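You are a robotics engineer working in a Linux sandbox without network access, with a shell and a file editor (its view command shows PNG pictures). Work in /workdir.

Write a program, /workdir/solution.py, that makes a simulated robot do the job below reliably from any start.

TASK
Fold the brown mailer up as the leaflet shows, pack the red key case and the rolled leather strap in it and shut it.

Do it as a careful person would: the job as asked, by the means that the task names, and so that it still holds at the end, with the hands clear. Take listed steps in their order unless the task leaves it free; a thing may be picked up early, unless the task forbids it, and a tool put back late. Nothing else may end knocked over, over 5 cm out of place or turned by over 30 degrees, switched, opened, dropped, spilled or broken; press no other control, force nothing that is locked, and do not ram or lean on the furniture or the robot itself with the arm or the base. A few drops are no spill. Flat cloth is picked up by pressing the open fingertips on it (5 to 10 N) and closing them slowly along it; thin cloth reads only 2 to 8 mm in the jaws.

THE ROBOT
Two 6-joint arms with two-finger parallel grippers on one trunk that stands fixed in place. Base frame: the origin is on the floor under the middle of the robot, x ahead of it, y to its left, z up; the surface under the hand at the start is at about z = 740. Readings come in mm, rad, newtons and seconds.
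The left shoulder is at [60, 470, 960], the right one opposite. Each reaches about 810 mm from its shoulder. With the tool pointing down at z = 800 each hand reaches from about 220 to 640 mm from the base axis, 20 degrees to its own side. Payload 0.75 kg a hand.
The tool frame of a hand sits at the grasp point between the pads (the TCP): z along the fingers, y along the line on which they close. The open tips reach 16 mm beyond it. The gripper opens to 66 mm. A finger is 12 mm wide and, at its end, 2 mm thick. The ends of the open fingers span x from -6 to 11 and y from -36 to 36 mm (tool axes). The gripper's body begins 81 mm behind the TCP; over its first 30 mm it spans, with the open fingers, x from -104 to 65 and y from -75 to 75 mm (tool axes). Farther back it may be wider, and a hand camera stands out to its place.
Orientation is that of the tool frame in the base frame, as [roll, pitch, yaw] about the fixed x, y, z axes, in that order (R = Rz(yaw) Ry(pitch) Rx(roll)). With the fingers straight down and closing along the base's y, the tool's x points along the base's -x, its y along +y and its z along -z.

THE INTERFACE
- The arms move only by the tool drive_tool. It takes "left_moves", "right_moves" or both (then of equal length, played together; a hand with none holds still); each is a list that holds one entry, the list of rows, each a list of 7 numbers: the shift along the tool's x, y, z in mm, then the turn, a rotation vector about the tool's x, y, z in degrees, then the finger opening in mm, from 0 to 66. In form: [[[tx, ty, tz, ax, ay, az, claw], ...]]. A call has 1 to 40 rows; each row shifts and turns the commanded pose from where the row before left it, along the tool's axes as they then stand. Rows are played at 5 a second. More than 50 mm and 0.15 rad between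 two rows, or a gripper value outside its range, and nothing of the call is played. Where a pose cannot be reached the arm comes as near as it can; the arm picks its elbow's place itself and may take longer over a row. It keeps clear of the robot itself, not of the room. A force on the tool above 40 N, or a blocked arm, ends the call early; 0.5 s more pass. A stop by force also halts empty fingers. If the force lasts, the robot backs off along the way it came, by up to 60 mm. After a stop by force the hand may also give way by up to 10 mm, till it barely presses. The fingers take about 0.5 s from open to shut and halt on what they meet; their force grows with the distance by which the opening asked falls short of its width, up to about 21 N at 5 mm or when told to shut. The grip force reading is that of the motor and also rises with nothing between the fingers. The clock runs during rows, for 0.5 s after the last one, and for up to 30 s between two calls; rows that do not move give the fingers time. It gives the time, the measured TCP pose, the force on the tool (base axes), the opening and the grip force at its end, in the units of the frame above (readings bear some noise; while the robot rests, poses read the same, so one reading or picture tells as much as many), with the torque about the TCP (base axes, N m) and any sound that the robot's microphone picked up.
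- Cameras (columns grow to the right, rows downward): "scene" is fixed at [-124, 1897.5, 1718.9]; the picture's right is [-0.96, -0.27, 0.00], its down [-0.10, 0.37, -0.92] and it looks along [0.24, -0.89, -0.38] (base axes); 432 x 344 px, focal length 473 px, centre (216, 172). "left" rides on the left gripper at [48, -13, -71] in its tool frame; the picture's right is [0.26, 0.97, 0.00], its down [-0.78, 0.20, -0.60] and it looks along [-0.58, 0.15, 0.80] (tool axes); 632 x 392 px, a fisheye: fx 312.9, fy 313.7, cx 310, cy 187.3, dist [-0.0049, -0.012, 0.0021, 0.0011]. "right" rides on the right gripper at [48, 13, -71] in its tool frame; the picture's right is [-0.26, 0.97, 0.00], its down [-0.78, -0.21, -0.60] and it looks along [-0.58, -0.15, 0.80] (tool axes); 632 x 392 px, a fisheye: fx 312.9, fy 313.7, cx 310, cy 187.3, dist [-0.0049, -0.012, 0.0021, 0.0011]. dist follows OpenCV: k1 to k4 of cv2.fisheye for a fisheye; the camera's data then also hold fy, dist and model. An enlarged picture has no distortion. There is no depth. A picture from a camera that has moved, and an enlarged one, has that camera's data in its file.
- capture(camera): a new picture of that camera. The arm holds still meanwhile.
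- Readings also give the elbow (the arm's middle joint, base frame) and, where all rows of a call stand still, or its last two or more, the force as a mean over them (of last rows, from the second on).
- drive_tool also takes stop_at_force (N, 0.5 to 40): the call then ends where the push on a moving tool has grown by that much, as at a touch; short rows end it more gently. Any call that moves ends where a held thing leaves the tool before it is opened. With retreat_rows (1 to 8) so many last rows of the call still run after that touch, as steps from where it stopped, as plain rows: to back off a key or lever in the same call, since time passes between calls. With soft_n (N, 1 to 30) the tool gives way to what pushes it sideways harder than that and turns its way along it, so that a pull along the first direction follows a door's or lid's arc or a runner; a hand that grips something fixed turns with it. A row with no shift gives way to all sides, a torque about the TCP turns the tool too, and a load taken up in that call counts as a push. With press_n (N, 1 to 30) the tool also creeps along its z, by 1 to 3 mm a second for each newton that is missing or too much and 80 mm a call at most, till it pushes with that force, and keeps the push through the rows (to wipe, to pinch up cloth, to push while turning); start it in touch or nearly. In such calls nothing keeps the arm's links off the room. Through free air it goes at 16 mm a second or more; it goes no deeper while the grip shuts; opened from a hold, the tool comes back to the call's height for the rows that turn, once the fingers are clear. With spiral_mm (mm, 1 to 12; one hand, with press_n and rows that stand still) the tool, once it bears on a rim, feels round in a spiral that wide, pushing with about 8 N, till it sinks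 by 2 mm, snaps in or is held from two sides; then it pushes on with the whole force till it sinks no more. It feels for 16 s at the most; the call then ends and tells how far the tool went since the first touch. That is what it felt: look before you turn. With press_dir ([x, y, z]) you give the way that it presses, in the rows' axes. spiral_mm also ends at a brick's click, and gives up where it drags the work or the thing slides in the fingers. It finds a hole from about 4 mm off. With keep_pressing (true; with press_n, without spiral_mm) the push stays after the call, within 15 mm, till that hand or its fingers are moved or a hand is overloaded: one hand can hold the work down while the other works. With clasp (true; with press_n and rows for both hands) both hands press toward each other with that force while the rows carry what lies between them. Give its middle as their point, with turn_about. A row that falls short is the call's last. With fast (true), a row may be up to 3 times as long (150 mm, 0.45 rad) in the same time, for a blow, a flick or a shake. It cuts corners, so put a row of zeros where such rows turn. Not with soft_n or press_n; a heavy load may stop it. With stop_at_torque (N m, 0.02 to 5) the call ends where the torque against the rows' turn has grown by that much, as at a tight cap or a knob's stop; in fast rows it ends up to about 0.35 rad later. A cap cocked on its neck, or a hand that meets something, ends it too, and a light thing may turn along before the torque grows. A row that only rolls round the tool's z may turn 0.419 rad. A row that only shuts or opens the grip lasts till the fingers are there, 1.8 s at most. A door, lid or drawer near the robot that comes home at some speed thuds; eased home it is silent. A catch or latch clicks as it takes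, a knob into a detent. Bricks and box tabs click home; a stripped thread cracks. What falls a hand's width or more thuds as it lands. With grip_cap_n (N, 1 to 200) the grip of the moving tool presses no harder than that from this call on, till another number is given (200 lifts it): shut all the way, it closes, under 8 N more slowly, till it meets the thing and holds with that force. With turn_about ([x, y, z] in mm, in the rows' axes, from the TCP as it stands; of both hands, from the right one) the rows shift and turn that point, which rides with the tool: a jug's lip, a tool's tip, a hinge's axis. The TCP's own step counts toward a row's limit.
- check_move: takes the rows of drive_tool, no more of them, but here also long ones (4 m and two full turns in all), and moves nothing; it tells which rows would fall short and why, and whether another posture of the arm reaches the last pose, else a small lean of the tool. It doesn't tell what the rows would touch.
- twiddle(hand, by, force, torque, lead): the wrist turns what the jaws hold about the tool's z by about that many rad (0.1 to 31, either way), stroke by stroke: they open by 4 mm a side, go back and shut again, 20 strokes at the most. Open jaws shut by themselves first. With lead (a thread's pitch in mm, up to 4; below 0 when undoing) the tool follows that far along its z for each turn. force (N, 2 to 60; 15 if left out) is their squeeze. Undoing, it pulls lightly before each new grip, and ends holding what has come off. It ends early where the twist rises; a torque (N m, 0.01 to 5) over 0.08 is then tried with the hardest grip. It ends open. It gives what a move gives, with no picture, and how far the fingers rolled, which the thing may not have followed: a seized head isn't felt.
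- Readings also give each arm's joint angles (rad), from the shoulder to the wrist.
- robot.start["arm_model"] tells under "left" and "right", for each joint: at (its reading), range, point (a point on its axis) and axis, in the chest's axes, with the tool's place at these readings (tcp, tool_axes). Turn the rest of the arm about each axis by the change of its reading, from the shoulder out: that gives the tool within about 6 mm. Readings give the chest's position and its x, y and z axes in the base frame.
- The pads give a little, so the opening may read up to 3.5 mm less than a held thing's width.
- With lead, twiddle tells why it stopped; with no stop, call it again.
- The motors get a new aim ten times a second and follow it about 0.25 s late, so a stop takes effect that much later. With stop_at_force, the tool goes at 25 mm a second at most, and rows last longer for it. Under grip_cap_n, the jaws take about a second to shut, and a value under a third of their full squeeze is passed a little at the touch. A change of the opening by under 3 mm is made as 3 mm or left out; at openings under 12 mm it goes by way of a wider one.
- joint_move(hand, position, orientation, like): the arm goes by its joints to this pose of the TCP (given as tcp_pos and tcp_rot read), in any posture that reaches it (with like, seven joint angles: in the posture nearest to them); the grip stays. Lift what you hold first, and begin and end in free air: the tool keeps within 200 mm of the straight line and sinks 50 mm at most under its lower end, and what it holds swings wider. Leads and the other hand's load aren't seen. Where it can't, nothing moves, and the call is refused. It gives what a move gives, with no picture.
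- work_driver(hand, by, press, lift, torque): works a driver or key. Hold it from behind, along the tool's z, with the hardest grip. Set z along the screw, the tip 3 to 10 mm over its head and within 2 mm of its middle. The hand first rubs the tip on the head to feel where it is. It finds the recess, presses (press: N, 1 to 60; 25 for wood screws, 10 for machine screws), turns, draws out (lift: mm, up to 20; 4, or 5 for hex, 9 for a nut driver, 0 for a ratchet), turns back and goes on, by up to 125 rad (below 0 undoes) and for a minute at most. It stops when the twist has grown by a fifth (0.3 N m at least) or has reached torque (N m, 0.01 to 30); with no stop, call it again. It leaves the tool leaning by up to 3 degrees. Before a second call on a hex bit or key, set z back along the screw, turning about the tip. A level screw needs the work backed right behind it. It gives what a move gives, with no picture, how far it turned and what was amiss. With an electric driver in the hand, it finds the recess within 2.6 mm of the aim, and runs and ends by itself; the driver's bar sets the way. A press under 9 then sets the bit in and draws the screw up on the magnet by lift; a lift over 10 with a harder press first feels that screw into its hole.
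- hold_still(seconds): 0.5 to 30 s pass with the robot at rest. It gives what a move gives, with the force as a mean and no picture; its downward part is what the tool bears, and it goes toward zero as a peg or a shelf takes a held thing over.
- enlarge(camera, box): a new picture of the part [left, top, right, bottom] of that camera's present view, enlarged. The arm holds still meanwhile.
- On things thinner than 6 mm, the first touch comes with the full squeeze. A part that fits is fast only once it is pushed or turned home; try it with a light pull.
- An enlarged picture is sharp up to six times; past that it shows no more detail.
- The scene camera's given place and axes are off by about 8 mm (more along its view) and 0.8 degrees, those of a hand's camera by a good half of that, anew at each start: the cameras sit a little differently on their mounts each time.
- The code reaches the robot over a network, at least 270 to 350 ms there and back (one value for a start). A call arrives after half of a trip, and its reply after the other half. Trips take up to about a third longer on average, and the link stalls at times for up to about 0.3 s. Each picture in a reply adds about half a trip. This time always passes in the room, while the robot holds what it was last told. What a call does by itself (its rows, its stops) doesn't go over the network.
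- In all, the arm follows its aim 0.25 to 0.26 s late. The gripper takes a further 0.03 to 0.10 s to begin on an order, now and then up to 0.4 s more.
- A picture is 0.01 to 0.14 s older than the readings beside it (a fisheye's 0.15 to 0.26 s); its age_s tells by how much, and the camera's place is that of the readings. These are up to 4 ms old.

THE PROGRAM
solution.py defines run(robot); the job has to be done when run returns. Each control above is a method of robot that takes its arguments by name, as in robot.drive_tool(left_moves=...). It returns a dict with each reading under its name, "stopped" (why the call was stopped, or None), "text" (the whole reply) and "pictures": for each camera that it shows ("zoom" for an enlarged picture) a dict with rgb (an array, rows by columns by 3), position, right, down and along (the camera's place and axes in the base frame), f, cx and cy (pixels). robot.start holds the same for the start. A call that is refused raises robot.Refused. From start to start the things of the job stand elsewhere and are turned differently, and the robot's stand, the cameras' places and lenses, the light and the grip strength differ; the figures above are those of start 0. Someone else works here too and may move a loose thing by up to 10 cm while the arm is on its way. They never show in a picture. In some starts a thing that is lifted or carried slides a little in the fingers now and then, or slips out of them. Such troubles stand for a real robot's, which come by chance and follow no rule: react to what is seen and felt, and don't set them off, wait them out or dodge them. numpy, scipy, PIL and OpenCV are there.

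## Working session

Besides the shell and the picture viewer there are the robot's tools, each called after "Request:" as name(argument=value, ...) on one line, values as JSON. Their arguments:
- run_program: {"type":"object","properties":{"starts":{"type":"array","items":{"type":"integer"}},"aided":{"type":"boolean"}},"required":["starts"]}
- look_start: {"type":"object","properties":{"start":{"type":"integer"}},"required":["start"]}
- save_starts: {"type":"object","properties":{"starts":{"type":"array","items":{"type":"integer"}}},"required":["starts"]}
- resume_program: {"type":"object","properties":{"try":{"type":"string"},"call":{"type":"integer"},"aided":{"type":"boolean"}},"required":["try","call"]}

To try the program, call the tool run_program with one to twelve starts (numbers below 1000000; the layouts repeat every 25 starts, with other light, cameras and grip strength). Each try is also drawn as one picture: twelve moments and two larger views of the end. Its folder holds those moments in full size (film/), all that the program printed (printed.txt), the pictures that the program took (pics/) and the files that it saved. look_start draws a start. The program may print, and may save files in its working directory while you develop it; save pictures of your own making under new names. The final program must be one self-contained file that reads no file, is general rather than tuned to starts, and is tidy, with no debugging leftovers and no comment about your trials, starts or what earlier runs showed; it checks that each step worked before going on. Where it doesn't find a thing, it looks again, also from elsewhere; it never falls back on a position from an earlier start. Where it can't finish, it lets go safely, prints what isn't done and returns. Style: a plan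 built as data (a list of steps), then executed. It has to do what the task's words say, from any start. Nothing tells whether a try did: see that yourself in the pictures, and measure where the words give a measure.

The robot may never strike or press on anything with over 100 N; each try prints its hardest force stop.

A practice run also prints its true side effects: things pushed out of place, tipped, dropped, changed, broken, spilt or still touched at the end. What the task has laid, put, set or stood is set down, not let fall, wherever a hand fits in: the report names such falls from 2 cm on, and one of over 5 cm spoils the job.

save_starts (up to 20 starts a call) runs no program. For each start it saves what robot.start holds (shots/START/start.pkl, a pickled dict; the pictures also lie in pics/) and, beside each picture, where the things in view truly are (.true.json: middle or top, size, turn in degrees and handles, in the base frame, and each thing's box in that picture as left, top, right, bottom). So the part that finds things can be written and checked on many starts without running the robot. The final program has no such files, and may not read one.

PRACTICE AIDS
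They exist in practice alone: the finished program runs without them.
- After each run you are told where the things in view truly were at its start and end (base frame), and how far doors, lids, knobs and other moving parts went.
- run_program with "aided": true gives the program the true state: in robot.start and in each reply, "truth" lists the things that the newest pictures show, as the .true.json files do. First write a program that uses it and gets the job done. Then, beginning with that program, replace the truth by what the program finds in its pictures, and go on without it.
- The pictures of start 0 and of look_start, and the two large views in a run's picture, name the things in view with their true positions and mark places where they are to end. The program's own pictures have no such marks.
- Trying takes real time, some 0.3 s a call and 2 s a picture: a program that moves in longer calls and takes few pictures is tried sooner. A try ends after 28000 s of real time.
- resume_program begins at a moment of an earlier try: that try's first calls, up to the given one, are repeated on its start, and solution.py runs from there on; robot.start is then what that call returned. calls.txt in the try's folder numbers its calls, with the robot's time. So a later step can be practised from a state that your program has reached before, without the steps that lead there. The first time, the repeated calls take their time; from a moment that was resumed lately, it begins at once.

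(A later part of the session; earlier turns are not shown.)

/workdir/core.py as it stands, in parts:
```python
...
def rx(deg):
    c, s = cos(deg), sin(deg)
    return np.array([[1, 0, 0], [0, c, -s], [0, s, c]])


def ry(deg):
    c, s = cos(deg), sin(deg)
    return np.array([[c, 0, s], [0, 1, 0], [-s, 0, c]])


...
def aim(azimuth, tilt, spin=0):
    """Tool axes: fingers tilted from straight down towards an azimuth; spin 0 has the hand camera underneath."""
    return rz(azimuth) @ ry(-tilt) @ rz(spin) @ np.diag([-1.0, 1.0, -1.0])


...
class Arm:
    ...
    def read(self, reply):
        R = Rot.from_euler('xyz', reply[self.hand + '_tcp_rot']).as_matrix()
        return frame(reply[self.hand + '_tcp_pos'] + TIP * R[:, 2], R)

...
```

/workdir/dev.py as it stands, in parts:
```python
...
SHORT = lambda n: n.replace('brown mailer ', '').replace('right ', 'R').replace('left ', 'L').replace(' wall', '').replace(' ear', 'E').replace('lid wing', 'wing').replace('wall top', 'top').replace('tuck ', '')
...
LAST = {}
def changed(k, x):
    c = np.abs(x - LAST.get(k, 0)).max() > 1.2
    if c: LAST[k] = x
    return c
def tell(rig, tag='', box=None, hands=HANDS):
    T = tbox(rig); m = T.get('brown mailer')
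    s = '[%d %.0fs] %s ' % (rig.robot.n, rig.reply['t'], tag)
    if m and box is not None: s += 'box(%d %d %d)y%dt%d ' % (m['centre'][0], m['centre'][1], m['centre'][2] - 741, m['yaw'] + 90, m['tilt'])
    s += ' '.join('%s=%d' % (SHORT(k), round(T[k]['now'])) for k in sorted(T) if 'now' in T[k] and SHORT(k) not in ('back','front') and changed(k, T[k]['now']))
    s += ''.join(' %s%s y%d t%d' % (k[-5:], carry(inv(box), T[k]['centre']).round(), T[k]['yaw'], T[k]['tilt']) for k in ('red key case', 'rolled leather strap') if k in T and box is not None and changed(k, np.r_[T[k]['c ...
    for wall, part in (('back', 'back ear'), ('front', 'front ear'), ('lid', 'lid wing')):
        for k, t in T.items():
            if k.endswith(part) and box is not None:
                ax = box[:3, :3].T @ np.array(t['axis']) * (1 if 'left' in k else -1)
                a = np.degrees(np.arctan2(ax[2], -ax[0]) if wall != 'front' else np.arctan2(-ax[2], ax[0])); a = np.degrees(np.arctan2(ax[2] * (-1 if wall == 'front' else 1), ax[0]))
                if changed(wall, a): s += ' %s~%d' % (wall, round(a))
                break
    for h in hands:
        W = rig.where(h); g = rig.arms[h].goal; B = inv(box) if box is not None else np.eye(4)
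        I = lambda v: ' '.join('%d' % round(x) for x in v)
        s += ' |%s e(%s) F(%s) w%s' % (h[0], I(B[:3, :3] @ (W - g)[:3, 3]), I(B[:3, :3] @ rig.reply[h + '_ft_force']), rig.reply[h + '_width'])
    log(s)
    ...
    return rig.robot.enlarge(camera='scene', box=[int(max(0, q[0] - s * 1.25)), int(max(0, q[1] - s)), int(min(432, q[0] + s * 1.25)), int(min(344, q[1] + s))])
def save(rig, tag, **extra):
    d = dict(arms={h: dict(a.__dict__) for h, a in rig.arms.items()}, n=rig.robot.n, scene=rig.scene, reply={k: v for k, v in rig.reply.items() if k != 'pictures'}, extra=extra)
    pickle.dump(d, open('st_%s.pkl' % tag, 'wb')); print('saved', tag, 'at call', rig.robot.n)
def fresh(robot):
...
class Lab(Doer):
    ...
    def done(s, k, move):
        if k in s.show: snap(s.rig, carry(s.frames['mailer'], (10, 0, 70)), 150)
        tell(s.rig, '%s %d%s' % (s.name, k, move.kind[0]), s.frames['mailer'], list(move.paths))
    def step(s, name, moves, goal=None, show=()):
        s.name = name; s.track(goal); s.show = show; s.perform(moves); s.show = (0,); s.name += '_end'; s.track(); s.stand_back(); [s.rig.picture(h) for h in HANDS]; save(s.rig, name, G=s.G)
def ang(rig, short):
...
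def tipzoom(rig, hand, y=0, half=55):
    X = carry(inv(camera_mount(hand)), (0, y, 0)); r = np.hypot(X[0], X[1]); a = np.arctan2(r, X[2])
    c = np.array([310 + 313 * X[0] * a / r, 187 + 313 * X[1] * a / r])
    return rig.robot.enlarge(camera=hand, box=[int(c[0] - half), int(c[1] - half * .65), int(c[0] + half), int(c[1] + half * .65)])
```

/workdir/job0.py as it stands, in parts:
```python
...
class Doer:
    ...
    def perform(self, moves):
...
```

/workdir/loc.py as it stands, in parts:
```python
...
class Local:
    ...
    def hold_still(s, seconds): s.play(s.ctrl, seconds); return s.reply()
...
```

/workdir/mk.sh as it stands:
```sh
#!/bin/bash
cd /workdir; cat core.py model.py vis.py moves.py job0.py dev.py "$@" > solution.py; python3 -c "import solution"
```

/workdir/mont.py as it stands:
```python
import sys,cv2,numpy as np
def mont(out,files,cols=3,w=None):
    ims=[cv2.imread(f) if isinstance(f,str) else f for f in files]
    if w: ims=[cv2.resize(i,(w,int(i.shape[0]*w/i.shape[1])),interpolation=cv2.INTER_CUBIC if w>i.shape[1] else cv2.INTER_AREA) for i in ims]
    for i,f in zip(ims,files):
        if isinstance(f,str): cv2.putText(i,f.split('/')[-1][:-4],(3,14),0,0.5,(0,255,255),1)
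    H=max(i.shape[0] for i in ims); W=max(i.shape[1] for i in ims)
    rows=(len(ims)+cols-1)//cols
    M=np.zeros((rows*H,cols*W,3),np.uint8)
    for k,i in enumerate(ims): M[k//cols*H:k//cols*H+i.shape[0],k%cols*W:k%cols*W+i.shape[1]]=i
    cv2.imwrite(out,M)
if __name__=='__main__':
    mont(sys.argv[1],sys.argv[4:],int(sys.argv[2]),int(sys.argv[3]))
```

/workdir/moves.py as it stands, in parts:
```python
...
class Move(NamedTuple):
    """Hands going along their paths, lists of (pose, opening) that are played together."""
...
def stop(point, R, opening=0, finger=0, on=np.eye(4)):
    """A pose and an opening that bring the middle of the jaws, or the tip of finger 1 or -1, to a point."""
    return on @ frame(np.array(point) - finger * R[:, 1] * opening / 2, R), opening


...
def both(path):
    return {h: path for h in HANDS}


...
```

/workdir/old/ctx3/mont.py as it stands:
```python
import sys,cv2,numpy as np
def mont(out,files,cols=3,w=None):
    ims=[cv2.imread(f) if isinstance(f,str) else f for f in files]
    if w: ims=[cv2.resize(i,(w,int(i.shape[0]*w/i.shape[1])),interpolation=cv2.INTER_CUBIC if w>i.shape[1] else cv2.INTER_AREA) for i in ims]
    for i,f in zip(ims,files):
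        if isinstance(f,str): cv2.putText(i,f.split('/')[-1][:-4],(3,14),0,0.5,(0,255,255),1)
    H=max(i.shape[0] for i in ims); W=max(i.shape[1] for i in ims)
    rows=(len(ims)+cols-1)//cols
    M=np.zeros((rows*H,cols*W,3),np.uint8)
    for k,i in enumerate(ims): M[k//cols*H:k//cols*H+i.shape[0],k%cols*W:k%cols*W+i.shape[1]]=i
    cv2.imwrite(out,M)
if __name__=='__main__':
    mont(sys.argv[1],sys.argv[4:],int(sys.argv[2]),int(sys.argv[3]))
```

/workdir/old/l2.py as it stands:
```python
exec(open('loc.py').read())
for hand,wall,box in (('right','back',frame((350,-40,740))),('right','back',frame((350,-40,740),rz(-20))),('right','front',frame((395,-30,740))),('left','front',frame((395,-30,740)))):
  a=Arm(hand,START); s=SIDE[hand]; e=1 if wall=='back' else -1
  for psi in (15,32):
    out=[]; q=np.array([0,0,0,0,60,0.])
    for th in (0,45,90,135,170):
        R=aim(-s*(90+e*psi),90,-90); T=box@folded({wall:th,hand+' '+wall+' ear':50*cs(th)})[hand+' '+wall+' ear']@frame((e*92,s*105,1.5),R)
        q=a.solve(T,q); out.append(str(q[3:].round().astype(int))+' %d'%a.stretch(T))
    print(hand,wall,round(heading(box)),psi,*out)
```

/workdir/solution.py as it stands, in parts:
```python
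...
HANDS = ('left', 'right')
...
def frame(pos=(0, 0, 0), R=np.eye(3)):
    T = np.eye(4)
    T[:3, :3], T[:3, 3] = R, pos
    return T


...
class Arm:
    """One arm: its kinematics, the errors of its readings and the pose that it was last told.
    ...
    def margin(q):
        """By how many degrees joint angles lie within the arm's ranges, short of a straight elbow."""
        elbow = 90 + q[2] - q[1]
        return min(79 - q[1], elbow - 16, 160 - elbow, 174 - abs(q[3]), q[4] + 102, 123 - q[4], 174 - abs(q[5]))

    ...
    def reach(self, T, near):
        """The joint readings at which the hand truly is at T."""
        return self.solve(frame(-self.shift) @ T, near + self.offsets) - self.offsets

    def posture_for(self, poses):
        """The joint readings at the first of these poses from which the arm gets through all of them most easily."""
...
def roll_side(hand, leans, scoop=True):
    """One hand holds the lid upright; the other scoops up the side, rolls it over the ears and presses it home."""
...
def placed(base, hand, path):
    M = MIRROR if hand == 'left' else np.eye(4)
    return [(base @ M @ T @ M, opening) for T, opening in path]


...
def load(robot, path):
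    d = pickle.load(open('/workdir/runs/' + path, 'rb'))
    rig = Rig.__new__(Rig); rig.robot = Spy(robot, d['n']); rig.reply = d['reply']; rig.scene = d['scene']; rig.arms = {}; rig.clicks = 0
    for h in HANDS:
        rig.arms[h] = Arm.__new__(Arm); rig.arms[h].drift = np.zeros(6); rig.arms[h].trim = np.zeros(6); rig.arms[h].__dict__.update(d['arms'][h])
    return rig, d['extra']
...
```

View /workdir/pics/m.png

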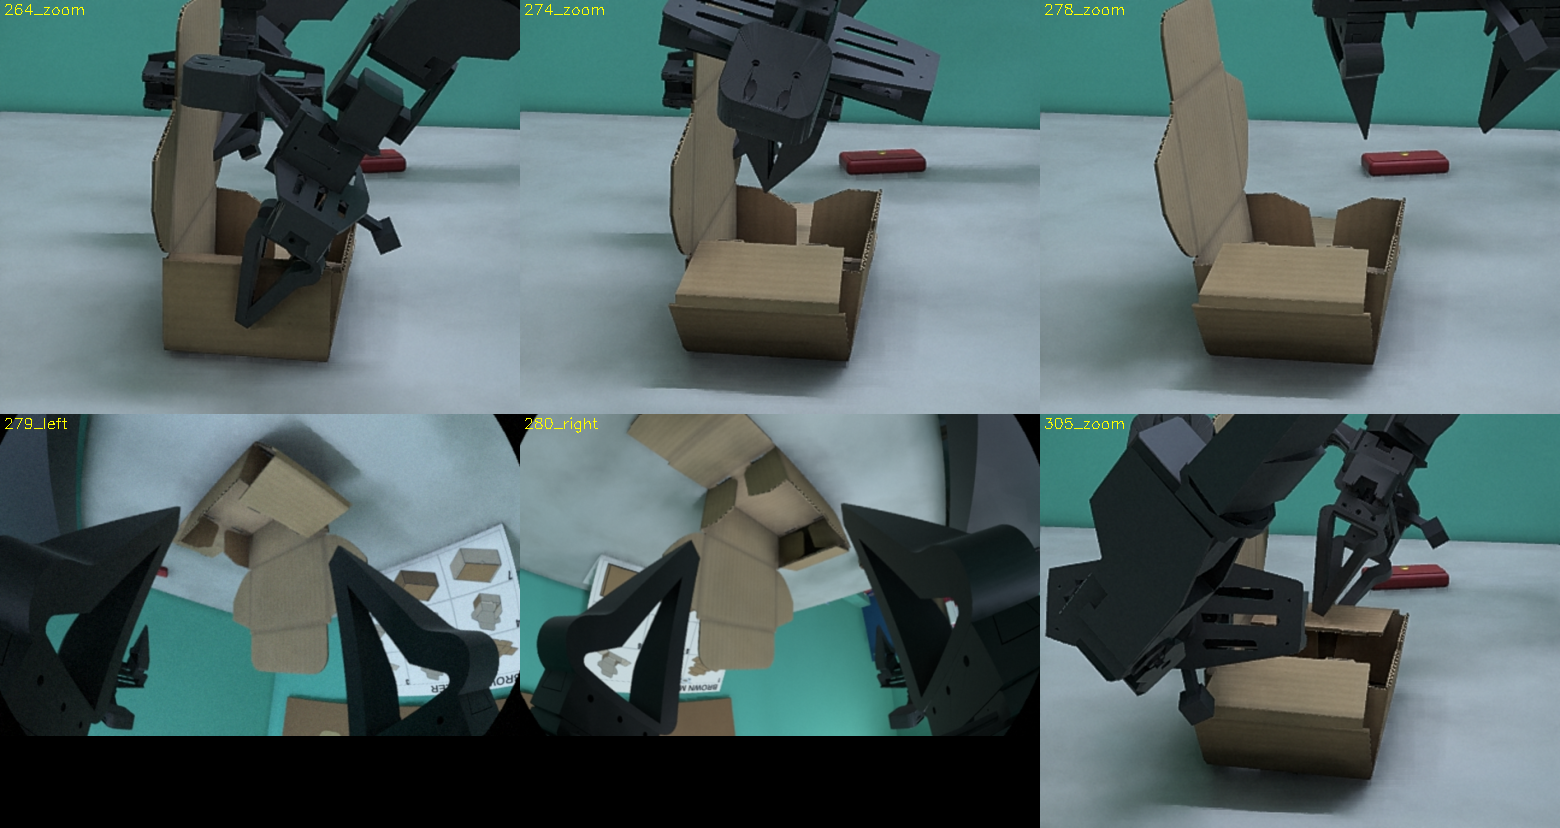

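```bash
cd /workdir && tail -8 runs/046_start13/calls.txt | cut -c1-400; cat > t_j.py <<'E'
import pickle, solution as S, numpy as np
from solution import *
d=pickle.load(open('runs/046_start13/st_lroll.pkl','rb'))
arms={}
for h in HANDS:
    a=Arm.__new__(Arm); a.__dict__.update(d['arms'][h]); arms[h]=a
G=d['extra']['G']; box=G@frame((423,-29,740))
for hand in HANDS:
  mv=roll_side(hand,88); a=arms[hand]
  for k,m in enumerate(mv):
    if hand not in m.paths: continue
    if m.kind=='travel':
        own=[x for x in mv[k:] if hand in x.paths]; own=own[:1]+list(itertools.takewhile(lambda x:x.kind!='travel',own[1:]))
        a.joints=a.posture_for([T for x in own for T,_ in placed(box,hand,x.paths[hand])])
    for T,w in placed(box,hand,m.paths[hand]):
        a.joints=a.reach(T,a.joints)
    if k>11: print(hand,k,a.joints.round(),round(Arm.margin(a.joints)))
E
python3 t_j.py; python3 - <<'E'
import pickle
s=pickle.load(open('/workdir/shots/13/start.pkl','rb'))
print(s['arm_model']['right']['range'])
E
```

```text
248 542.4 s drive_tool
249 543.7 s drive_tool
250 547.0 s drive_tool
251 548.7 s drive_tool
252 550.3 s drive_tool
253 552.4 s drive_tool
254 553.9 s drive_tool
255 554.3 s enlarge
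left 12 [-23.  25.  49. -80.  26.  36.] 45
left 13 [ -22.   42.   61. -100.   38.   57.] 37
left 14 [ -34.   41.   52. -103.   34.   47.] 38
left 15 [-38.  42.  48. -94.  28.  35.] 37
left 16 [-41.  44.  47. -93.  23.  32.] 35
left 17 [-48.  44.  44. -30.   7. -32.] 35
left 18 [ -56.   47.   41.   42.   22. -101.] 32
left 19 [-58.  53.  36.  37.  38. -90.] 26
left 20 [-59.  56.  36.  37.  43. -88.] 23
left 21 [-58.  56.  37.  38.  41. -89.] 23
left 22 [-58.  55.  38.  38.  41. -89.] 24
left 23 [-58.  55.  38.  38.  41. -89.] 24
left 24 [-58.  55.  38.  38.  41. -89.] 24
left 25 [-56.  37.  29.  33.  47. -80.] 42
left 26 [ -44.   32.   31.   -9.   34. -130.] 44
left 27 [ -48.   43.   35.   -6.   29. -136.] 36
left 28 [ -48.   45.   38.   -7.   26. -135.] 34
left 29 [ -44.   32.   31.   -9.   34. -130.] 44
right 12 [ 12.  23.  50.  77.  34. -45.] 43
right 13 [ 12.  40.  63.  94.  44. -64.] 39
right 14 [ 25.  38.  55. 101.  41. -55.] 41
right 15 [ 29.  38.  51.  95.  34. -46.] 41
right 16 [ 33.  40.  51.  97.  29. -46.] 39
right 17 [ 41.  38.  49.  71.   8. -18.] 41
right 18 [ 50.  41.  47. 132. -17. -79.] 38
right 19 [ 53.  46.  43. 140. -32. -92.] 33
right 20 [ 53.  49.  43. 140. -37. -94.] 30
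right 21 [ 53.  49.  45. 139. -36. -92.] 30
right 22 [ 52.  48.  45. 138. -35. -92.] 31
right 23 [ 52.  48.  45. 138. -35. -92.] 31
right 24 [ 52.  48.  45. 138. -35. -92.] 31
right 25 [  50.   30.   34.  148.  -42. -107.] 26
right 26 [  36.   26.   34. -163.  -34.  -67.] 11
right 27 [  42.   37.   40. -165.  -27.  -61.] 9
right 28 [  42.   39.   43. -163.  -24.  -63.] 11
right 29 [  36.   26.   34. -163.  -34.  -67.] 11
[[-3.05433, 3.05433], [-1.81514, 1.22173], [0.0, 0.0], [0.03491, 3.10669], [-3.05433, 3.05433], [-1.8326, 2.19911], [-3.05433, 3.05433]]
```

```bash
cd /workdir && cat l2.py | head -60; wc -l loc.py; cat loc.py
```

```text
exec(open('loc.py').read())
S=Local(frame((420,-25,740)),angles={'back':86,'front':83,**{h+' '+w+' ear':95 for h in HANDS for w in ('back','front')}})
try:
    L=Lab(S); L.quiet=True; L.stand_back(); L.step('l',roll_side('left',86),show=(14,15,16,17,18,19,20,21),quiet=True)
finally: S.draw(((180,10),),cols=5,size=280,at=(0,90,60))
163 loc.py
"""local MuJoCo stand-in (design aid only)"""
import mujoco, pickle, copy
exec(open('/workdir/core.py').read()); exec(open('/workdir/model.py').read())
np.set_printoptions(precision=1, suppress=True, linewidth=220)
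START = pickle.load(open('/workdir/shots/13/start.pkl', 'rb'))
KP = np.array([300, 600, 500, 40, 60, 30.]); SL = np.radians([.15, .75, .4, .14, .14, .14])
def f(a): return ' '.join('%.6g' % x for x in np.ravel(a))
NEG = dict(default=-60)
def build(mu_table=0.5, mu_card=0.4, mu_finger=1.0, kk=0.001, neg=-100):
    meshes = ''
    def body(n):
        nonlocal meshes
        par, c, o, out = PANELS[n]; out = np.array(out, float)
        parts = [out]
        if n == 'front': parts = [np.array([(-117, s * 11), (-117, s * 86), (-54, s * 86), (-54, s * 11)]) for s in (1, -1)] + [np.array([(-106, 11), (-54, 11), (-54, -11), (-106, -11)])]
        if n == 'floor': parts = [np.array(mirrored([(-53, 87), (53, 87)]))]
        s = '<body name="%s">' % n
        if par:
            e = out @ np.array([-o[1], o[0]]); near = abs((out - c) @ o) < 2; Ln = np.ptp(e[near]); k = kk * Ln / 58 * 57.3
            s += '<joint name="%s" pos="%s" axis="%s" stiffness="%g" damping="%g" frictionloss="%g" armature="2e-5" range="%g %g" solimplimit="0.9999 0.9999 0.001" solreflimit="0.002 1" solimpfriction="0.9999 0.9999 0.001" solreffriction="0.004 1"/>' % (n, f(np.r_[c, 1.5] / 1e3), f([o[1], -o[0], 0]), k, k * 0.03, k * np.radians(10), -1 if n.endswith(('top', 'inner')) else neg, 150 if n in ('front', 'back') else 172)
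        else: s += '<freejoint name="box"/>'
        for i, p in enumerate(parts):
            meshes += '<mesh name="%s%d" vertex="%s"/>' % (n, i, f([[u / 1e3, v / 1e3, z] for u, v in p for z in (0, .003)]))
            s += '<geom name="%s#%d" type="mesh" mesh="%s%d" density="150" friction="%g" contype="2" conaffinity="7"/>' % (n, i, n, i, mu_card)
        return s + ''.join(body(m) for m in PANELS if PANELS[m][0] == n) + '</body>'
    card = body('floor'); arms = act = eq = ''
    for s in (1, -1):
        v = [[x * (6 + .35 * d), s * y, -d] for d, t in ((0, 2), (62, 26.8)) for x in (1, -1) for y in (0, t)] + [[x * 22, s * y, -88] for x in (1, -1) for y in (0, 30)]
        meshes += '<mesh name="fing%d" vertex="%s"/>' % (s, f(np.array(v) / 1e3))
    for h in HANDS:
        a = Arm(h, START); H = h[0].upper()
        def J(i, ax):
            nonlocal act
            act += '<position name="%s%d" joint="%s%d" kp="%g"/>' % (H, i, H, i, KP[i])
            return '<joint name="%s%d" axis="%s" damping="%g" armature="%g" frictionloss="%g" solimpfriction="0.999 0.999 0.001"/><inertial pos="0 0 0" mass=".2" diaginertia="1e-3 1e-3 1e-3"/>' % (H, i, ax, KP[i] * .1, KP[i] * .001, KP[i] * SL[i])
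        def G(n, lo, hi): return '<geom name="%s %s" type="box" pos="%s" size="%s" class="hand"/>' % (H, n, f(np.add(lo, hi) / 2e3), f(np.subtract(hi, lo) / 2e3))
        fing = ''
        for s in (1, -1):
            fing += '<body name="%sf%d" gravcomp="1"><joint name="%sf%d" type="slide" axis="0 %d 0" range="0 0.034" damping="150" armature="0.3"/><geom name="%s f%+d" type="mesh" mesh="fing%d" mass=".05" class="hand"/></body>' % (H, s, H, s, s, H, s, s)
        act += '<position name="%sg" joint="%sf1" kp="16000" forcerange="-42 42"/>' % (H, H); eq += '<joint joint1="%sf1" joint2="%sf-1" solref="0.004 1" solimp="0.99 0.99 0.001"/>' % (H, H)
        cy = -12.7 * SIDE[h]
        arms += '<body gravcomp="1" pos="%s">%s<body gravcomp="1">%s<body gravcomp="1" pos="0 0 %g">%s<geom name="%s fore" type="capsule" fromto="0 0 0 %g 0 0" size=".028" class="hand"/><body gravcomp="1" pos="%g 0 0">%s<body gravcomp="1">%s<body gravcomp="1">%s<body name="%s" gravcomp="1" pos="%g 0 0" euler="0 90 0"><inertial pos="0 0 -.1" mass=".4" diaginertia="1e-3 1e-3 1e-3"/>%s</body></body></body></body></body></body></body>' % (
            f(a.shoulder / 1e3), J(0, '0 0 1'), J(1, '0 1 0'), a.upper / 1e3, J(2, '0 1 0'), H, a.fore / 1e3, a.fore / 1e3, J(3, '1 0 0'), J(4, '0 1 0'), J(5, '1 0 0'), h, a.wrist / 1e3,
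            fing + G('rail', (-22, -75, -120), (22, 75, -88)) + G('cam', (22, cy - 16, -115), (65, cy + 16, -84)) + G('d405', (-104, -21, -150), (-22, 21, -110)) + G('wrist', (-28, -30, -216), (28, 30, -120)))
    xml = '''<mujoco><option timestep="0.001" integrator="implicitfast" cone="elliptic" impratio="10"/><default><geom solref="0.004 1" solimp="0.97 0.995 0.001"/><default class="hand"><geom priority="2" friction="%g" contype="4" conaffinity="3"/></default></default>
<asset>%s</asset><worldbody><geom name="table" type="plane" size="2 2 .1" pos="0 0 .74" priority="1" friction="%g" contype="1" conaffinity="6"/><geom name="platform" type="box" pos="-.04 0 .74" size=".2 .7 .1" contype="1" conaffinity="6"/>%s%s
<body name="case" pos=".383 -.435 .748"><freejoint name="case"/><geom name="case" type="box" size=".0425 .023 .008" mass=".05" contype="2" conaffinity="7"/></body><body name="strap" pos=".37 .283 .751"><freejoint name="strap"/><geom name="strap" type="cylinder" size=".027 .011" mass=".04" contype="2" conaffinity="7"/></body></worldbody>
<contact>%s</contact><equality>%s</equality><actuator>%s</actuator></mujoco>''' % (mu_finger, meshes, mu_table, card, arms, ''.join('<exclude body1="%s outer" body2="%s inner"/><exclude body1="floor" body2="%s back ear"/><exclude body1="floor" body2="%s front ear"/>' % (h, h, h, h) for h in HANDS), eq, act)
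    return mujoco.MjModel.from_xml_string(xml)
def short(n): return n.replace('left ', 'L').replace('right ', 'R').replace(' ear', 'E').split('#')[0]
class Local:
    Refused = Exception
    def __init__(s, box, angles={}, sets={}, poses=None, items=None, **kw):
        s.m = m = build(**kw); s.d = d = mujoco.MjData(m); s.start = START; s.names = list(PANELS)[1:]
        s.qa = np.array([m.joint(n).qposadr[0] for n in s.names]); s.r0 = np.array([sets.get(n, angles.get(n, 0) / 1.12) for n in s.names], float); s.va = np.array([m.joint(n).dofadr[0] for n in s.names]); s.k0 = np.array([m.joint(n).stiffness[0] for n in s.names])
        d.qpos[s.qa] = np.radians([angles.get(n, 0) for n in s.names]); d.joint('box').qpos[:] = [*box[:3, 3] / 1e3, *Rot.from_matrix(box[:3, :3]).as_quat()[[3, 0, 1, 2]]]
        for k, p in (items or {}).items(): d.joint(k).qpos[:3] = np.array(p) / 1e3
        s.rig = Rig(s); s.kin = {h: Arm(h, START) for h in HANDS}; s.told = {}; s.q = {}; s.w = {}; s.hist = []; s.touch = {}; s.frames = []; s.latch = {}; s.peak = {}; s.n = 0
        for h in HANDS:
            a = s.rig.arms[h]; T = (poses or {}).get(h, frame((300, 300 * SIDE[h], 950), aim(-40 * SIDE[h], 0)))
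            a.told = a.goal = s.told[h] = T; a.aimed = a.joints = s.q[h] = a.solve(T, np.array([0, 0, 0, 0, 70, 0.])); s.w[h] = 66
            for i, x in enumerate(s.motor(s.q[h])): d.joint(h[0].upper() + str(i)).qpos = x
            for k in (1, -1): d.joint('%sf%d' % (h[0].upper(), k)).qpos = .033
        s.ctrl = s.target(); d.ctrl[:] = s.ctrl; s.play(s.ctrl, .3); s.rig.reply = s.reply()
    def motor(s, q): return np.radians([q[0], q[1], q[2] - q[1], *q[3:]])
    def target(s):
        out = []
        for h in HANDS:
            a = s.kin[h]; j = s.q[h]; T = a.place(j); lever = np.linalg.norm((T[:3, 3] - 150 * T[:3, 2] - a.shoulder)[:2]); fo = lever - a.upper * np.sin(np.radians(j[1]))
            sag = np.array([0, 0.0017 * (lever - 430), 0.0021 * (fo - 250), 0, -0.46 * (T[:2, 2] @ rz(j[0])[:2, 0]), 0])
            out += [s.w[h] / 2e3 - (.002 if s.w[h] == 0 else 0), *s.motor(j + a.MOTORS @ sag)]
        return np.array(out)
    def angles(s): return dict(zip(s.names, np.degrees(s.d.qpos[s.qa])))
    def play(s, goal, T):
        m, d = s.m, s.d; n = int(T / .01); c0 = s.ctrl; F = np.zeros(6)
        for i in range(n):
            d.ctrl[:] = c0 + (goal - c0) * (i + 1) / n
            q = np.degrees(d.qpos[s.qa]); s.r0 = np.where(q > s.r0, np.maximum(s.r0, np.minimum(q - 13, .522 * (q - 13))), np.minimum(s.r0, np.where(q > -41, q + 41, .6 * (q + 41))))
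            m.dof_frictionloss[s.va] = s.k0 * np.radians(.7 + .12 * abs(s.r0))
            for h in HANDS:
                k = [s.names.index(h + ' ' + x) for x in ('outer', 'top', 'inner')]
                if abs(q[k[0]] - 90) < 6 and q[k].sum() > 267: s.latch[h] = True
                if s.latch.get(h):
                    s.r0[k] = 90
                    for x in k: m.jnt_stiffness[m.joint(s.names[x]).id] = 3
            m.qpos_spring[s.qa] = np.radians(s.r0)
            mujoco.mj_step(m, d, 10)
            if i % 5 == 0:
                now = {}
                for j, c in enumerate(d.contact):
                    a, b = sorted((m.geom(c.geom1).name, m.geom(c.geom2).name))
                    if 'table' in (a, b) and a[1] != ' ': continue
                    mujoco.mj_contactForce(m, d, j, F); k = short(a) + '~' + short(b); now[k] = now.get(k, 0) + F[0]
                for k, x in now.items(): s.touch[k] = max(s.touch.get(k, 0), x)
        s.ctrl = goal
        for k, x in s.angles().items(): s.peak[k] = max(s.peak.get(k, 0), x)
    def tip(s, h): b = s.d.body(h); return frame(b.xpos * 1e3, b.xmat.reshape(3, 3))
    def box(s): b = s.d.body('floor'); return frame(b.xpos * 1e3, b.xmat.reshape(3, 3))
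    def reply(s):
        r = dict(t=s.d.time, stopped=None, text='')
        for h in HANDS:
            T = s.tip(h); H = h[0].upper(); j = [s.d.joint(H + str(i)).qpos[0] for i in range(6)]
            r.update({h + '_tcp_pos': T[:3, 3] - TIP * T[:3, 2], h + '_tcp_rot': Rot.from_matrix(T[:3, :3]).as_euler('xyz'), h + '_width': round(2e3 * s.d.joint(H + 'f1').qpos[0], 1),
                      h + '_joint angles': [0, 0, 0, 0, -SIDE[h] * j[3], j[4], -SIDE[h] * j[5]], h + '_ft_force': np.zeros(3)})
        return r
    def drive_tool(s, left_moves=None, right_moves=None, **kw):
        mv = {h: x[0] for h, x in (('left', left_moves), ('right', right_moves)) if x}; back = frame((0, 0, -TIP)); s.n += 1
        for i in range(len(list(mv.values())[0])):
            for h, rows in mv.items():
                r = rows[i]; assert np.linalg.norm(r[:3]) <= 50 and np.linalg.norm(r[3:6]) <= 8.59, r
                s.told[h] = s.told[h] @ back @ frame(r[:3], turn(r[3:6])) @ inv(back); s.q[h] = s.kin[h].solve(s.told[h], s.q[h]); s.w[h] = r[6]
            s.play(s.target(), .2); s.clear()
        s.play(s.ctrl, .4)
        return s.reply()
    def hold_still(s, seconds): s.play(s.ctrl, seconds); return s.reply()
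    def clear(s):
        m, d = s.m, s.d
        if not hasattr(s, 'hg'): s.hg = {H: [g for g in range(m.ngeom) if m.geom(g).name.startswith(H + ' ')] for H in 'LR'}; s.gap = {}
        def note(k, x):
            if x != 0: s.gap[k] = min(s.gap.get(k, 999), x * 1e3)
        if np.linalg.norm((s.tip('left') - s.tip('right'))[:3, 3]) < 330:
            note('hands', min(mujoco.mj_geomDistance(m, d, a, b, .1, None) for a in s.hg['L'] for b in s.hg['R']))
        for h in HANDS:
            H = h[0].upper(); T = s.tip(h); w = T[:3, 3] - 216 * T[:3, 2]
            note(H + 'plat', min(mujoco.mj_geomDistance(m, d, a, m.geom('platform').id, .1, None) for a in s.hg[H]))
            note(H + 'reach', (590 - s.kin[h].stretch(T)) / 1e3 + .02); note(H + 'pitch', abs(s.q[h][4]) / 1e3 + .015)
    def say(s, tag='', pic=False, quiet=False):
        B = s.box(); q = s.angles(); tilt = np.degrees(np.arccos(min(1, B[2, 2]))); last = getattr(s, 'last', {})
        body = lambda k: any(x in k for x in ('rail', 'cam', 'd405', 'wrist', 'fore', 'platform'))
        t = {k: x for k, x in s.touch.items() if x > .3 and (body(k) or not quiet and (x > 2 * last.get(k, 0) or x < .5 * last.get(k, 0)))}
        g = {k: x for k, x in getattr(s, 'gap', {}).items() if x < 22}
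        if not quiet or t or g:
            print('%-9s %s y%.0f t%.0f' % (tag, (B[:3, 3] - (0, 0, 740)).round().astype(int), heading(B), tilt), ' '.join('%s=%d' % (short(k), round(x)) for k, x in q.items() if abs(x - last.get(k, 0)) > 1.5 or tag == 'end' and abs(x) > 1.5), '|', ' '.join('%s:%.0f' % (k.replace(' ', ''), x) for k, x in sorted(t.items())),
              '|', ' '.join('%s=%.0f' % (k, x) for k, x in g.items()))
            s.last = {**s.touch, **{k: x if abs(x - last.get(k, 0)) > 1.5 else last.get(k, 0) for k, x in q.items()}}
        s.touch = {}; s.gap = {}
        if pic: s.frames.append((tag, s.d.qpos.copy()))
    def draw(s, views=((200, 35),), out='/workdir/pics/m.png', size=300, span=420, cols=4, at=(20, 0, 60)):
        ims = []; m = s.m; d = mujoco.MjData(m); col = np.array([(60, 140, 200) if '#' in n else (200, 200, 200) if n == 'table' else (120, 90, 90) if n[:2] == 'L ' else (90, 120, 90) if n[:2] == 'R ' else (60, 60, 160) for n in (m.geom(g).name for g in range(m.ngeom))], float)
        for tag, qp in s.frames:
            d.qpos[:] = qp; mujoco.mj_kinematics(m, d); b = d.body('floor'); R0 = rz(heading(frame(R=b.xmat.reshape(3, 3)))); c = b.xpos + R0 @ at / 1e3
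            for az, el in views:
                R = R0 @ rz(az) @ ry(-el); eye = c + R[:, 0] * 3; g = (np.arange(size) / size - .5) * span / 1e3
                V = (c + g[None, :, None] * R[:, 1] - g[int(size * .1):, None, None] * R[:, 2] - eye); sh = V.shape[:2]; V = V.reshape(-1, 3); V /= np.linalg.norm(V, axis=1)[:, None]
                gid = np.zeros((len(V), 1), np.int32); nor = np.zeros((len(V), 3))
                for k in range(len(V)): mujoco.mj_ray(m, d, eye, V[k], None, 1, -1, gid[k], nor[k])
                gid = gid[:, 0]
                lam = abs(nor.reshape(-1, 3) @ (R @ np.array([.75, .35, .55]))); im = (col[gid] * (.45 + .6 * lam[:, None])).reshape(*sh, 3); im[gid.reshape(sh) < 0] = 255
                G = gid.reshape(sh); im[1:, 1:][(G[1:, 1:] != G[:-1, 1:]) | (G[1:, 1:] != G[1:, :-1])] *= .45
                im = np.ascontiguousarray(im.clip(0, 255).astype(np.uint8)); cv2.putText(im, tag, (3, 14), 0, .5, (0, 0, 255), 1); ims.append(im)
        from mont import mont; mont(out, ims, cols)
exec(open('/workdir/vis.py').read()); exec(open('/workdir/moves.py').read()); exec(open('/workdir/job0.py').read())
class Lab(Doer):
    def __init__(s, S): Doer.__init__(s, S.rig); s.S = S; s.show = (); s.quiet = False; s.track()
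    def track(s, goal=None):
        B = s.S.box(); s.frames['mailer'] = frame((*B[:2, 3], 740), rz(heading(B))); s.angles = s.S.angles(); s.frames['goal'] = s.frames['mailer'] if goal is None else goal
    def glance(s, hands): s.track(s.frames['goal'])
    def done(s, k, move):
        w = ' '.join('%s%.0f' % (h[0], s.rig.reply[h + '_width']) for h in move.paths)
        s.S.say('%d%s %s' % (k, move.kind[0], w), k in s.show, s.quiet)
        m = {h: Arm.margin(s.rig.arms[h].joints) for h in move.paths}
    def step(s, name, moves, goal=None, show=(), quiet=False):
        print('==', name); s.track(goal); s.show = show; s.quiet = quiet; s.perform(moves); s.show = (); s.track(); s.quiet = True; s.stand_back(); s.S.say('end', True)
```

```bash
cd /workdir && python3 - <<'E'
s=open('dev.py').read()
s=s.replace("""        tell(s.rig, '%s %d%s' % (s.name, k, move.kind[0]), s.frames['mailer'], list(move.paths))
""","""        tell(s.rig, '%s %d%s' % (s.name, k, move.kind[0]), s.frames['mailer'], list(move.paths))
        save(s.rig, 'c%d' % s.rig.robot.n, True, G=s.G, frames=s.frames)
""").replace("def save(rig, tag, **extra):","def save(rig, tag, quiet=False, **extra):").replace("; print('saved', tag, 'at call', rig.robot.n)","\n    if not quiet: print('saved', tag, 'at call', rig.robot.n)")
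s=s.replace("def changed(k, x):\n    c = np.abs(x - LAST.get(k, 0)).max() > 1.2","TOL = [1.2]\ndef changed(k, x):\n    c = np.abs(x - LAST.get(k, 0)).max() > (TOL[0] if k[1:] in ('inner', 'top', 'outer') else 1.2)").replace("'%s=%d' % (SHORT(k), round(T[k]['now']))","'%s=%g' % (SHORT(k), round(T[k]['now'], int(TOL[0] < 1)))")
open('dev.py','w').write(s)
E
cat > r2.py <<'E'
def tips(out, z, tilt, opening):
    R = rx(tilt) @ ry(-np.interp(tilt, (18, 50), (30, 10))) @ aim(90, 0, -90)
    return stop((np.interp(z, (25, 60), (8, 0)), -out, z), R, opening, 1)
def run(robot):
    rig,ex=load(robot,'045_start13/st_pull.pkl'); L=Lab(rig,ex['G']); L.name='l'; h='left'
    mv=roll_side('left',77)
    try:
        L.perform(mv[:22]); TOL[0]=0.3
        def go(*p,pace=25): L.perform([Move({h:list(p)},pace)])
        def wait(t):
            rig.reply=rig.robot.hold_still(seconds=t); tell(rig,'wait',L.frames['mailer'],[h])
        go(*[tips(85,23,0,0)]*4); tipzoom(rig,h,0,110); wait(3)
        go(tips(85,18,0,0)); go(tips(85,13,0,0)); wait(3); tipzoom(rig,h,0,110)
        go(*[tips(78,13,0,14)]*3); wait(3); tipzoom(rig,h,0,110)
        go(*[tips(72,15,0,26)]*3); wait(10); tipzoom(rig,h,0,110)
        L.perform(mv[25:])
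    except Trouble as e: print('TROUBLE',e); L.show=(0,); L.done(0,Move(both([])))
E
./mk.sh r2.py
```

```text
(no output)
```

Request:
resume_program(try="045_start13", call=186, aided=true)

```text
start 13: the program ran to its end; ended at 519 s after 47 calls; force stops 0; side effects: none; picture: runs/047_start13/film.png
truly, at the start (base frame, mm): brown mailer middle [320.0, -93.0, 741.0], turned -85.0 degrees; red key case middle [383.0, -435.0, 748.0], turned 19.0 degrees; brown mailer inside top [324.0, -93.0, 743.0], turned -85.0 degrees; rolled leather strap middle [370.0, 283.0, 751.0], turned -90.0 degrees; brown mailer right inner wall middle [337.0, -281.0, 741.0], turned to 0.0 degrees (shut 90.0, open 0.0); brown mailer right wall top middle [334.0, -247.0, 741.0], turned to 0.0 degrees (shut 90.0, open 0.0); brown mailer right outer wall middle [331.0, -213.0, 741.0], turned to -0.0 degrees (shut 90.0, open 0.0); brown mailer right back ear middle [414.0, -193.0, 741.0], turned to 0.0 degrees (shut 90.0, open 0.0); brown mailer left back ear middle [393.0, 23.0, 741.0], turned to 0.0 degrees (shut 90.0, open 0.0); brown mailer left outer wall middle [308.0, 26.0, 741.0], turned to -0.0 degrees (shut 90.0, open 0.0); brown mailer left wall top middle [305.0, 61.0, 741.0], turned to 0.0 degrees (shut 90.0, open 0.0); brown mailer right front ear middle [246.0, -209.0, 741.0], turned to -0.0 degrees (shut 90.0, open 0.0); brown mailer left inner wall middle [302.0, 95.0, 741.0], turned to 0.0 degrees (shut 90.0, open 0.0); brown mailer left lid wing middle [479.0, 23.0, 741.0], turned to 0.0 degrees (shut 90.0, open 0.0); brown mailer back wall middle [405.0, -85.0, 741.0], turned to -0.0 degrees (shut 90.0, open 0.0); brown mailer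 left front ear middle [226.0, 7.0, 741.0], turned to -0.0 degrees (shut 90.0, open 0.0)
truly, at the end (base frame, mm): brown mailer middle [427.0, -29.0, 741.0], turned -90.0 degrees; red key case middle [383.0, -435.0, 748.0], turned 19.0 degrees; brown mailer inside top [431.0, -29.0, 743.0], turned -90.0 degrees; rolled leather strap middle [370.0, 283.0, 751.0], turned -90.0 degrees; brown mailer left lid wing middle [479.0, 71.0, 857.0], turned to 0.2 degrees (shut 90.0, open 0.0); brown mailer right lid wing middle [479.0, -129.0, 857.0], turned to 0.1 degrees (shut 90.0, open 0.0); brown mailer left wall top middle [427.0, 56.0, 805.0], turned to 79.6 degrees (shut 90.0, open 0.0); brown mailer left outer wall middle [427.0, 60.0, 773.0], turned to 89.6 degrees (shut 90.0, open 0.0); brown mailer left inner wall middle [427.0, 52.0, 775.0], turned to 99.7 degrees (shut 90.0, open 0.0); brown mailer left front ear middle [396.0, 56.0, 772.0], turned to 89.5 degrees (shut 90.0, open 0.0); brown mailer left back ear middle [457.0, 56.0, 771.0], turned to 89.5 degrees (shut 90.0, open 0.0); brown mailer right inner wall middle [428.0, -218.0, 742.0], turned to -0.0 degrees (shut 90.0, open 0.0); brown mailer right wall top middle [428.0, -184.0, 742.0], turned to -0.0 degrees (shut 90.0, open 0.0); brown mailer right back ear middle [457.0, -112.0, 771.0], turned to 94.5 degrees (shut 90.0, open 0.0); brown mailer right outer wall middle [428.0, -149.0, 742.0], turned to 0.1 degrees (shut 90.0, open 0.0); brown mailer lid middle [479.0, -29.0, 857.0], turned to 1.1 degrees (shut 90.0, open 0.0)
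truly, parts that move: brown mailer right inner wall turns from 90 (shut) to 0 (open) degrees: 0 at the start, 0 to 0 on the way, -0 at the end; brown mailer right wall top turns from 90 (shut) to 0 (open) degrees: 0 at the start, 0 to 0 on the way, -0 at the end; brown mailer right outer wall turns from 90 (shut) to 0 (open) degrees: -0 at the start, -0 to 5.1 on the way, 0.1 at the end; brown mailer right back ear turns from 90 (shut) to 0 (open) degrees: 0 at the start, 0 to 94.6 on the way, 94.5 at the end; brown mailer left back ear turns from 90 (shut) to 0 (open) degrees: 0 at the start, 0 to 95.7 on the way, 89.5 at the end; brown mailer left outer wall turns from 90 (shut) to 0 (open) degrees: -0 at the start, -0 to 90.6 on the way, 89.6 at the end; brown mailer left wall top turns from 90 (shut) to 0 (open) degrees: 0 at the start, 0 to 91.5 on the way, 79.6 at the end; brown mailer right front ear turns from 90 (shut) to 0 (open) degrees: -0 at the start, -0 to 94.5 on the way, 94.3 at the end
```

```bash
cd /workdir && tail -n +20 runs/047_start13/log.txt; ls runs/047_start13/pics; python3 mont.py pics/m.png 2 640 runs/047_start13/pics/*_zoom.png
```

```text
[209 462s] l 19p box(426 -29 3)y0t1 Linner=35 Ltop=89 |l e(4 -3 7) F(-4 8 4) w45.6
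[210 464s] l 20p box(427 -31 3)y0t1 Linner=54 front~84 |l e(3 -5 7) F(-5 8 5) w36.0
[211 466s] l 21p box(427 -29 3)y0t2 LbackE=91 LfrontE=90 Linner=66 Louter=89 Ltop=92 |l e(3 -3 6) F(0 -2 5) w28.8
[212 468s] l 0p box(428 -28 3)y0t2 LbackE=89.5 Linner=109.4 Ltop=70.7 front~81 |l e(4 -2 5) F(5 -10 -3) w8.4
[214 472s] wait box(428 -28 3)y0t2  |l e(4 -1 6) F(4 -7 -4) w8.4
[215 473s] l 0p box(427 -29 3)y-1t2 Louter=90.3 |l e(5 -2 10) F(-6 8 10) w8.4
[216 475s] l 0p box(428 -30 3)y-1t2  front~83 |l e(6 -3 14) F(-7 9 16) w8.4
[217 479s] wait box(429 -30 3)y-1t2  |l e(7 -4 14) F(-6 7 14) w8.4
[219 481s] l 0p box(428 -29 4)y-1t2 Linner=105.1 Ltop=74 |l e(4 -1 3) F(-3 5 4) w14.4
[220 485s] wait box(428 -29 4)y0t2  |l e(4 -1 3) F(-3 4 2) w14.4
[222 487s] l 0p box(428 -29 4)y0t2  |l e(4 -1 2) F(4 -7 -7) w26.4
[223 498s] wait box(428 -29 4)y0t2  front~81 |l e(4 -1 4) F(3 -5 -5) w26.4
[225 501s] l 0p box(428 -29 4)y0t2  |l e(3 1 3) F(7 -10 -2) w26.4
[226 506s] l 1t box(428 -29 5)y0t2  |l e(3 0 2) F(9 -7 -2) w0.0
[229 510s] l 2e box(428 -29 5)y0t2  |l e(0 1 -1) F(2 -2 2) w0.0
  TEXT 230 ['heard: click, click']
[230 512s] l 3p box(429 -33 5)y-1t3 Linner=99.7 Ltop=79.5 front~83 |l e(4 -4 13) F(-3 4 16) w0.0
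[231 514s] l 4p box(428 -31 5)y0t3  front~88 |l e(1 2 1) F(8 -7 -3) w0.0
[232 516s] l 5p box(427 -29 0)y0t0  |r e(1 0 0) F(-8 -2 4) w40.0
[233 518s] l 6p box(427 -29 0)y0t0  |r e(1 -2 -1) F(9 2 -6) w40.0
231_right.json
231_right.png
260_zoom.json
260_zoom.png
265_zoom.json
265_zoom.png
269_zoom.json
269_zoom.png
272_zoom.json
272_zoom.png
```

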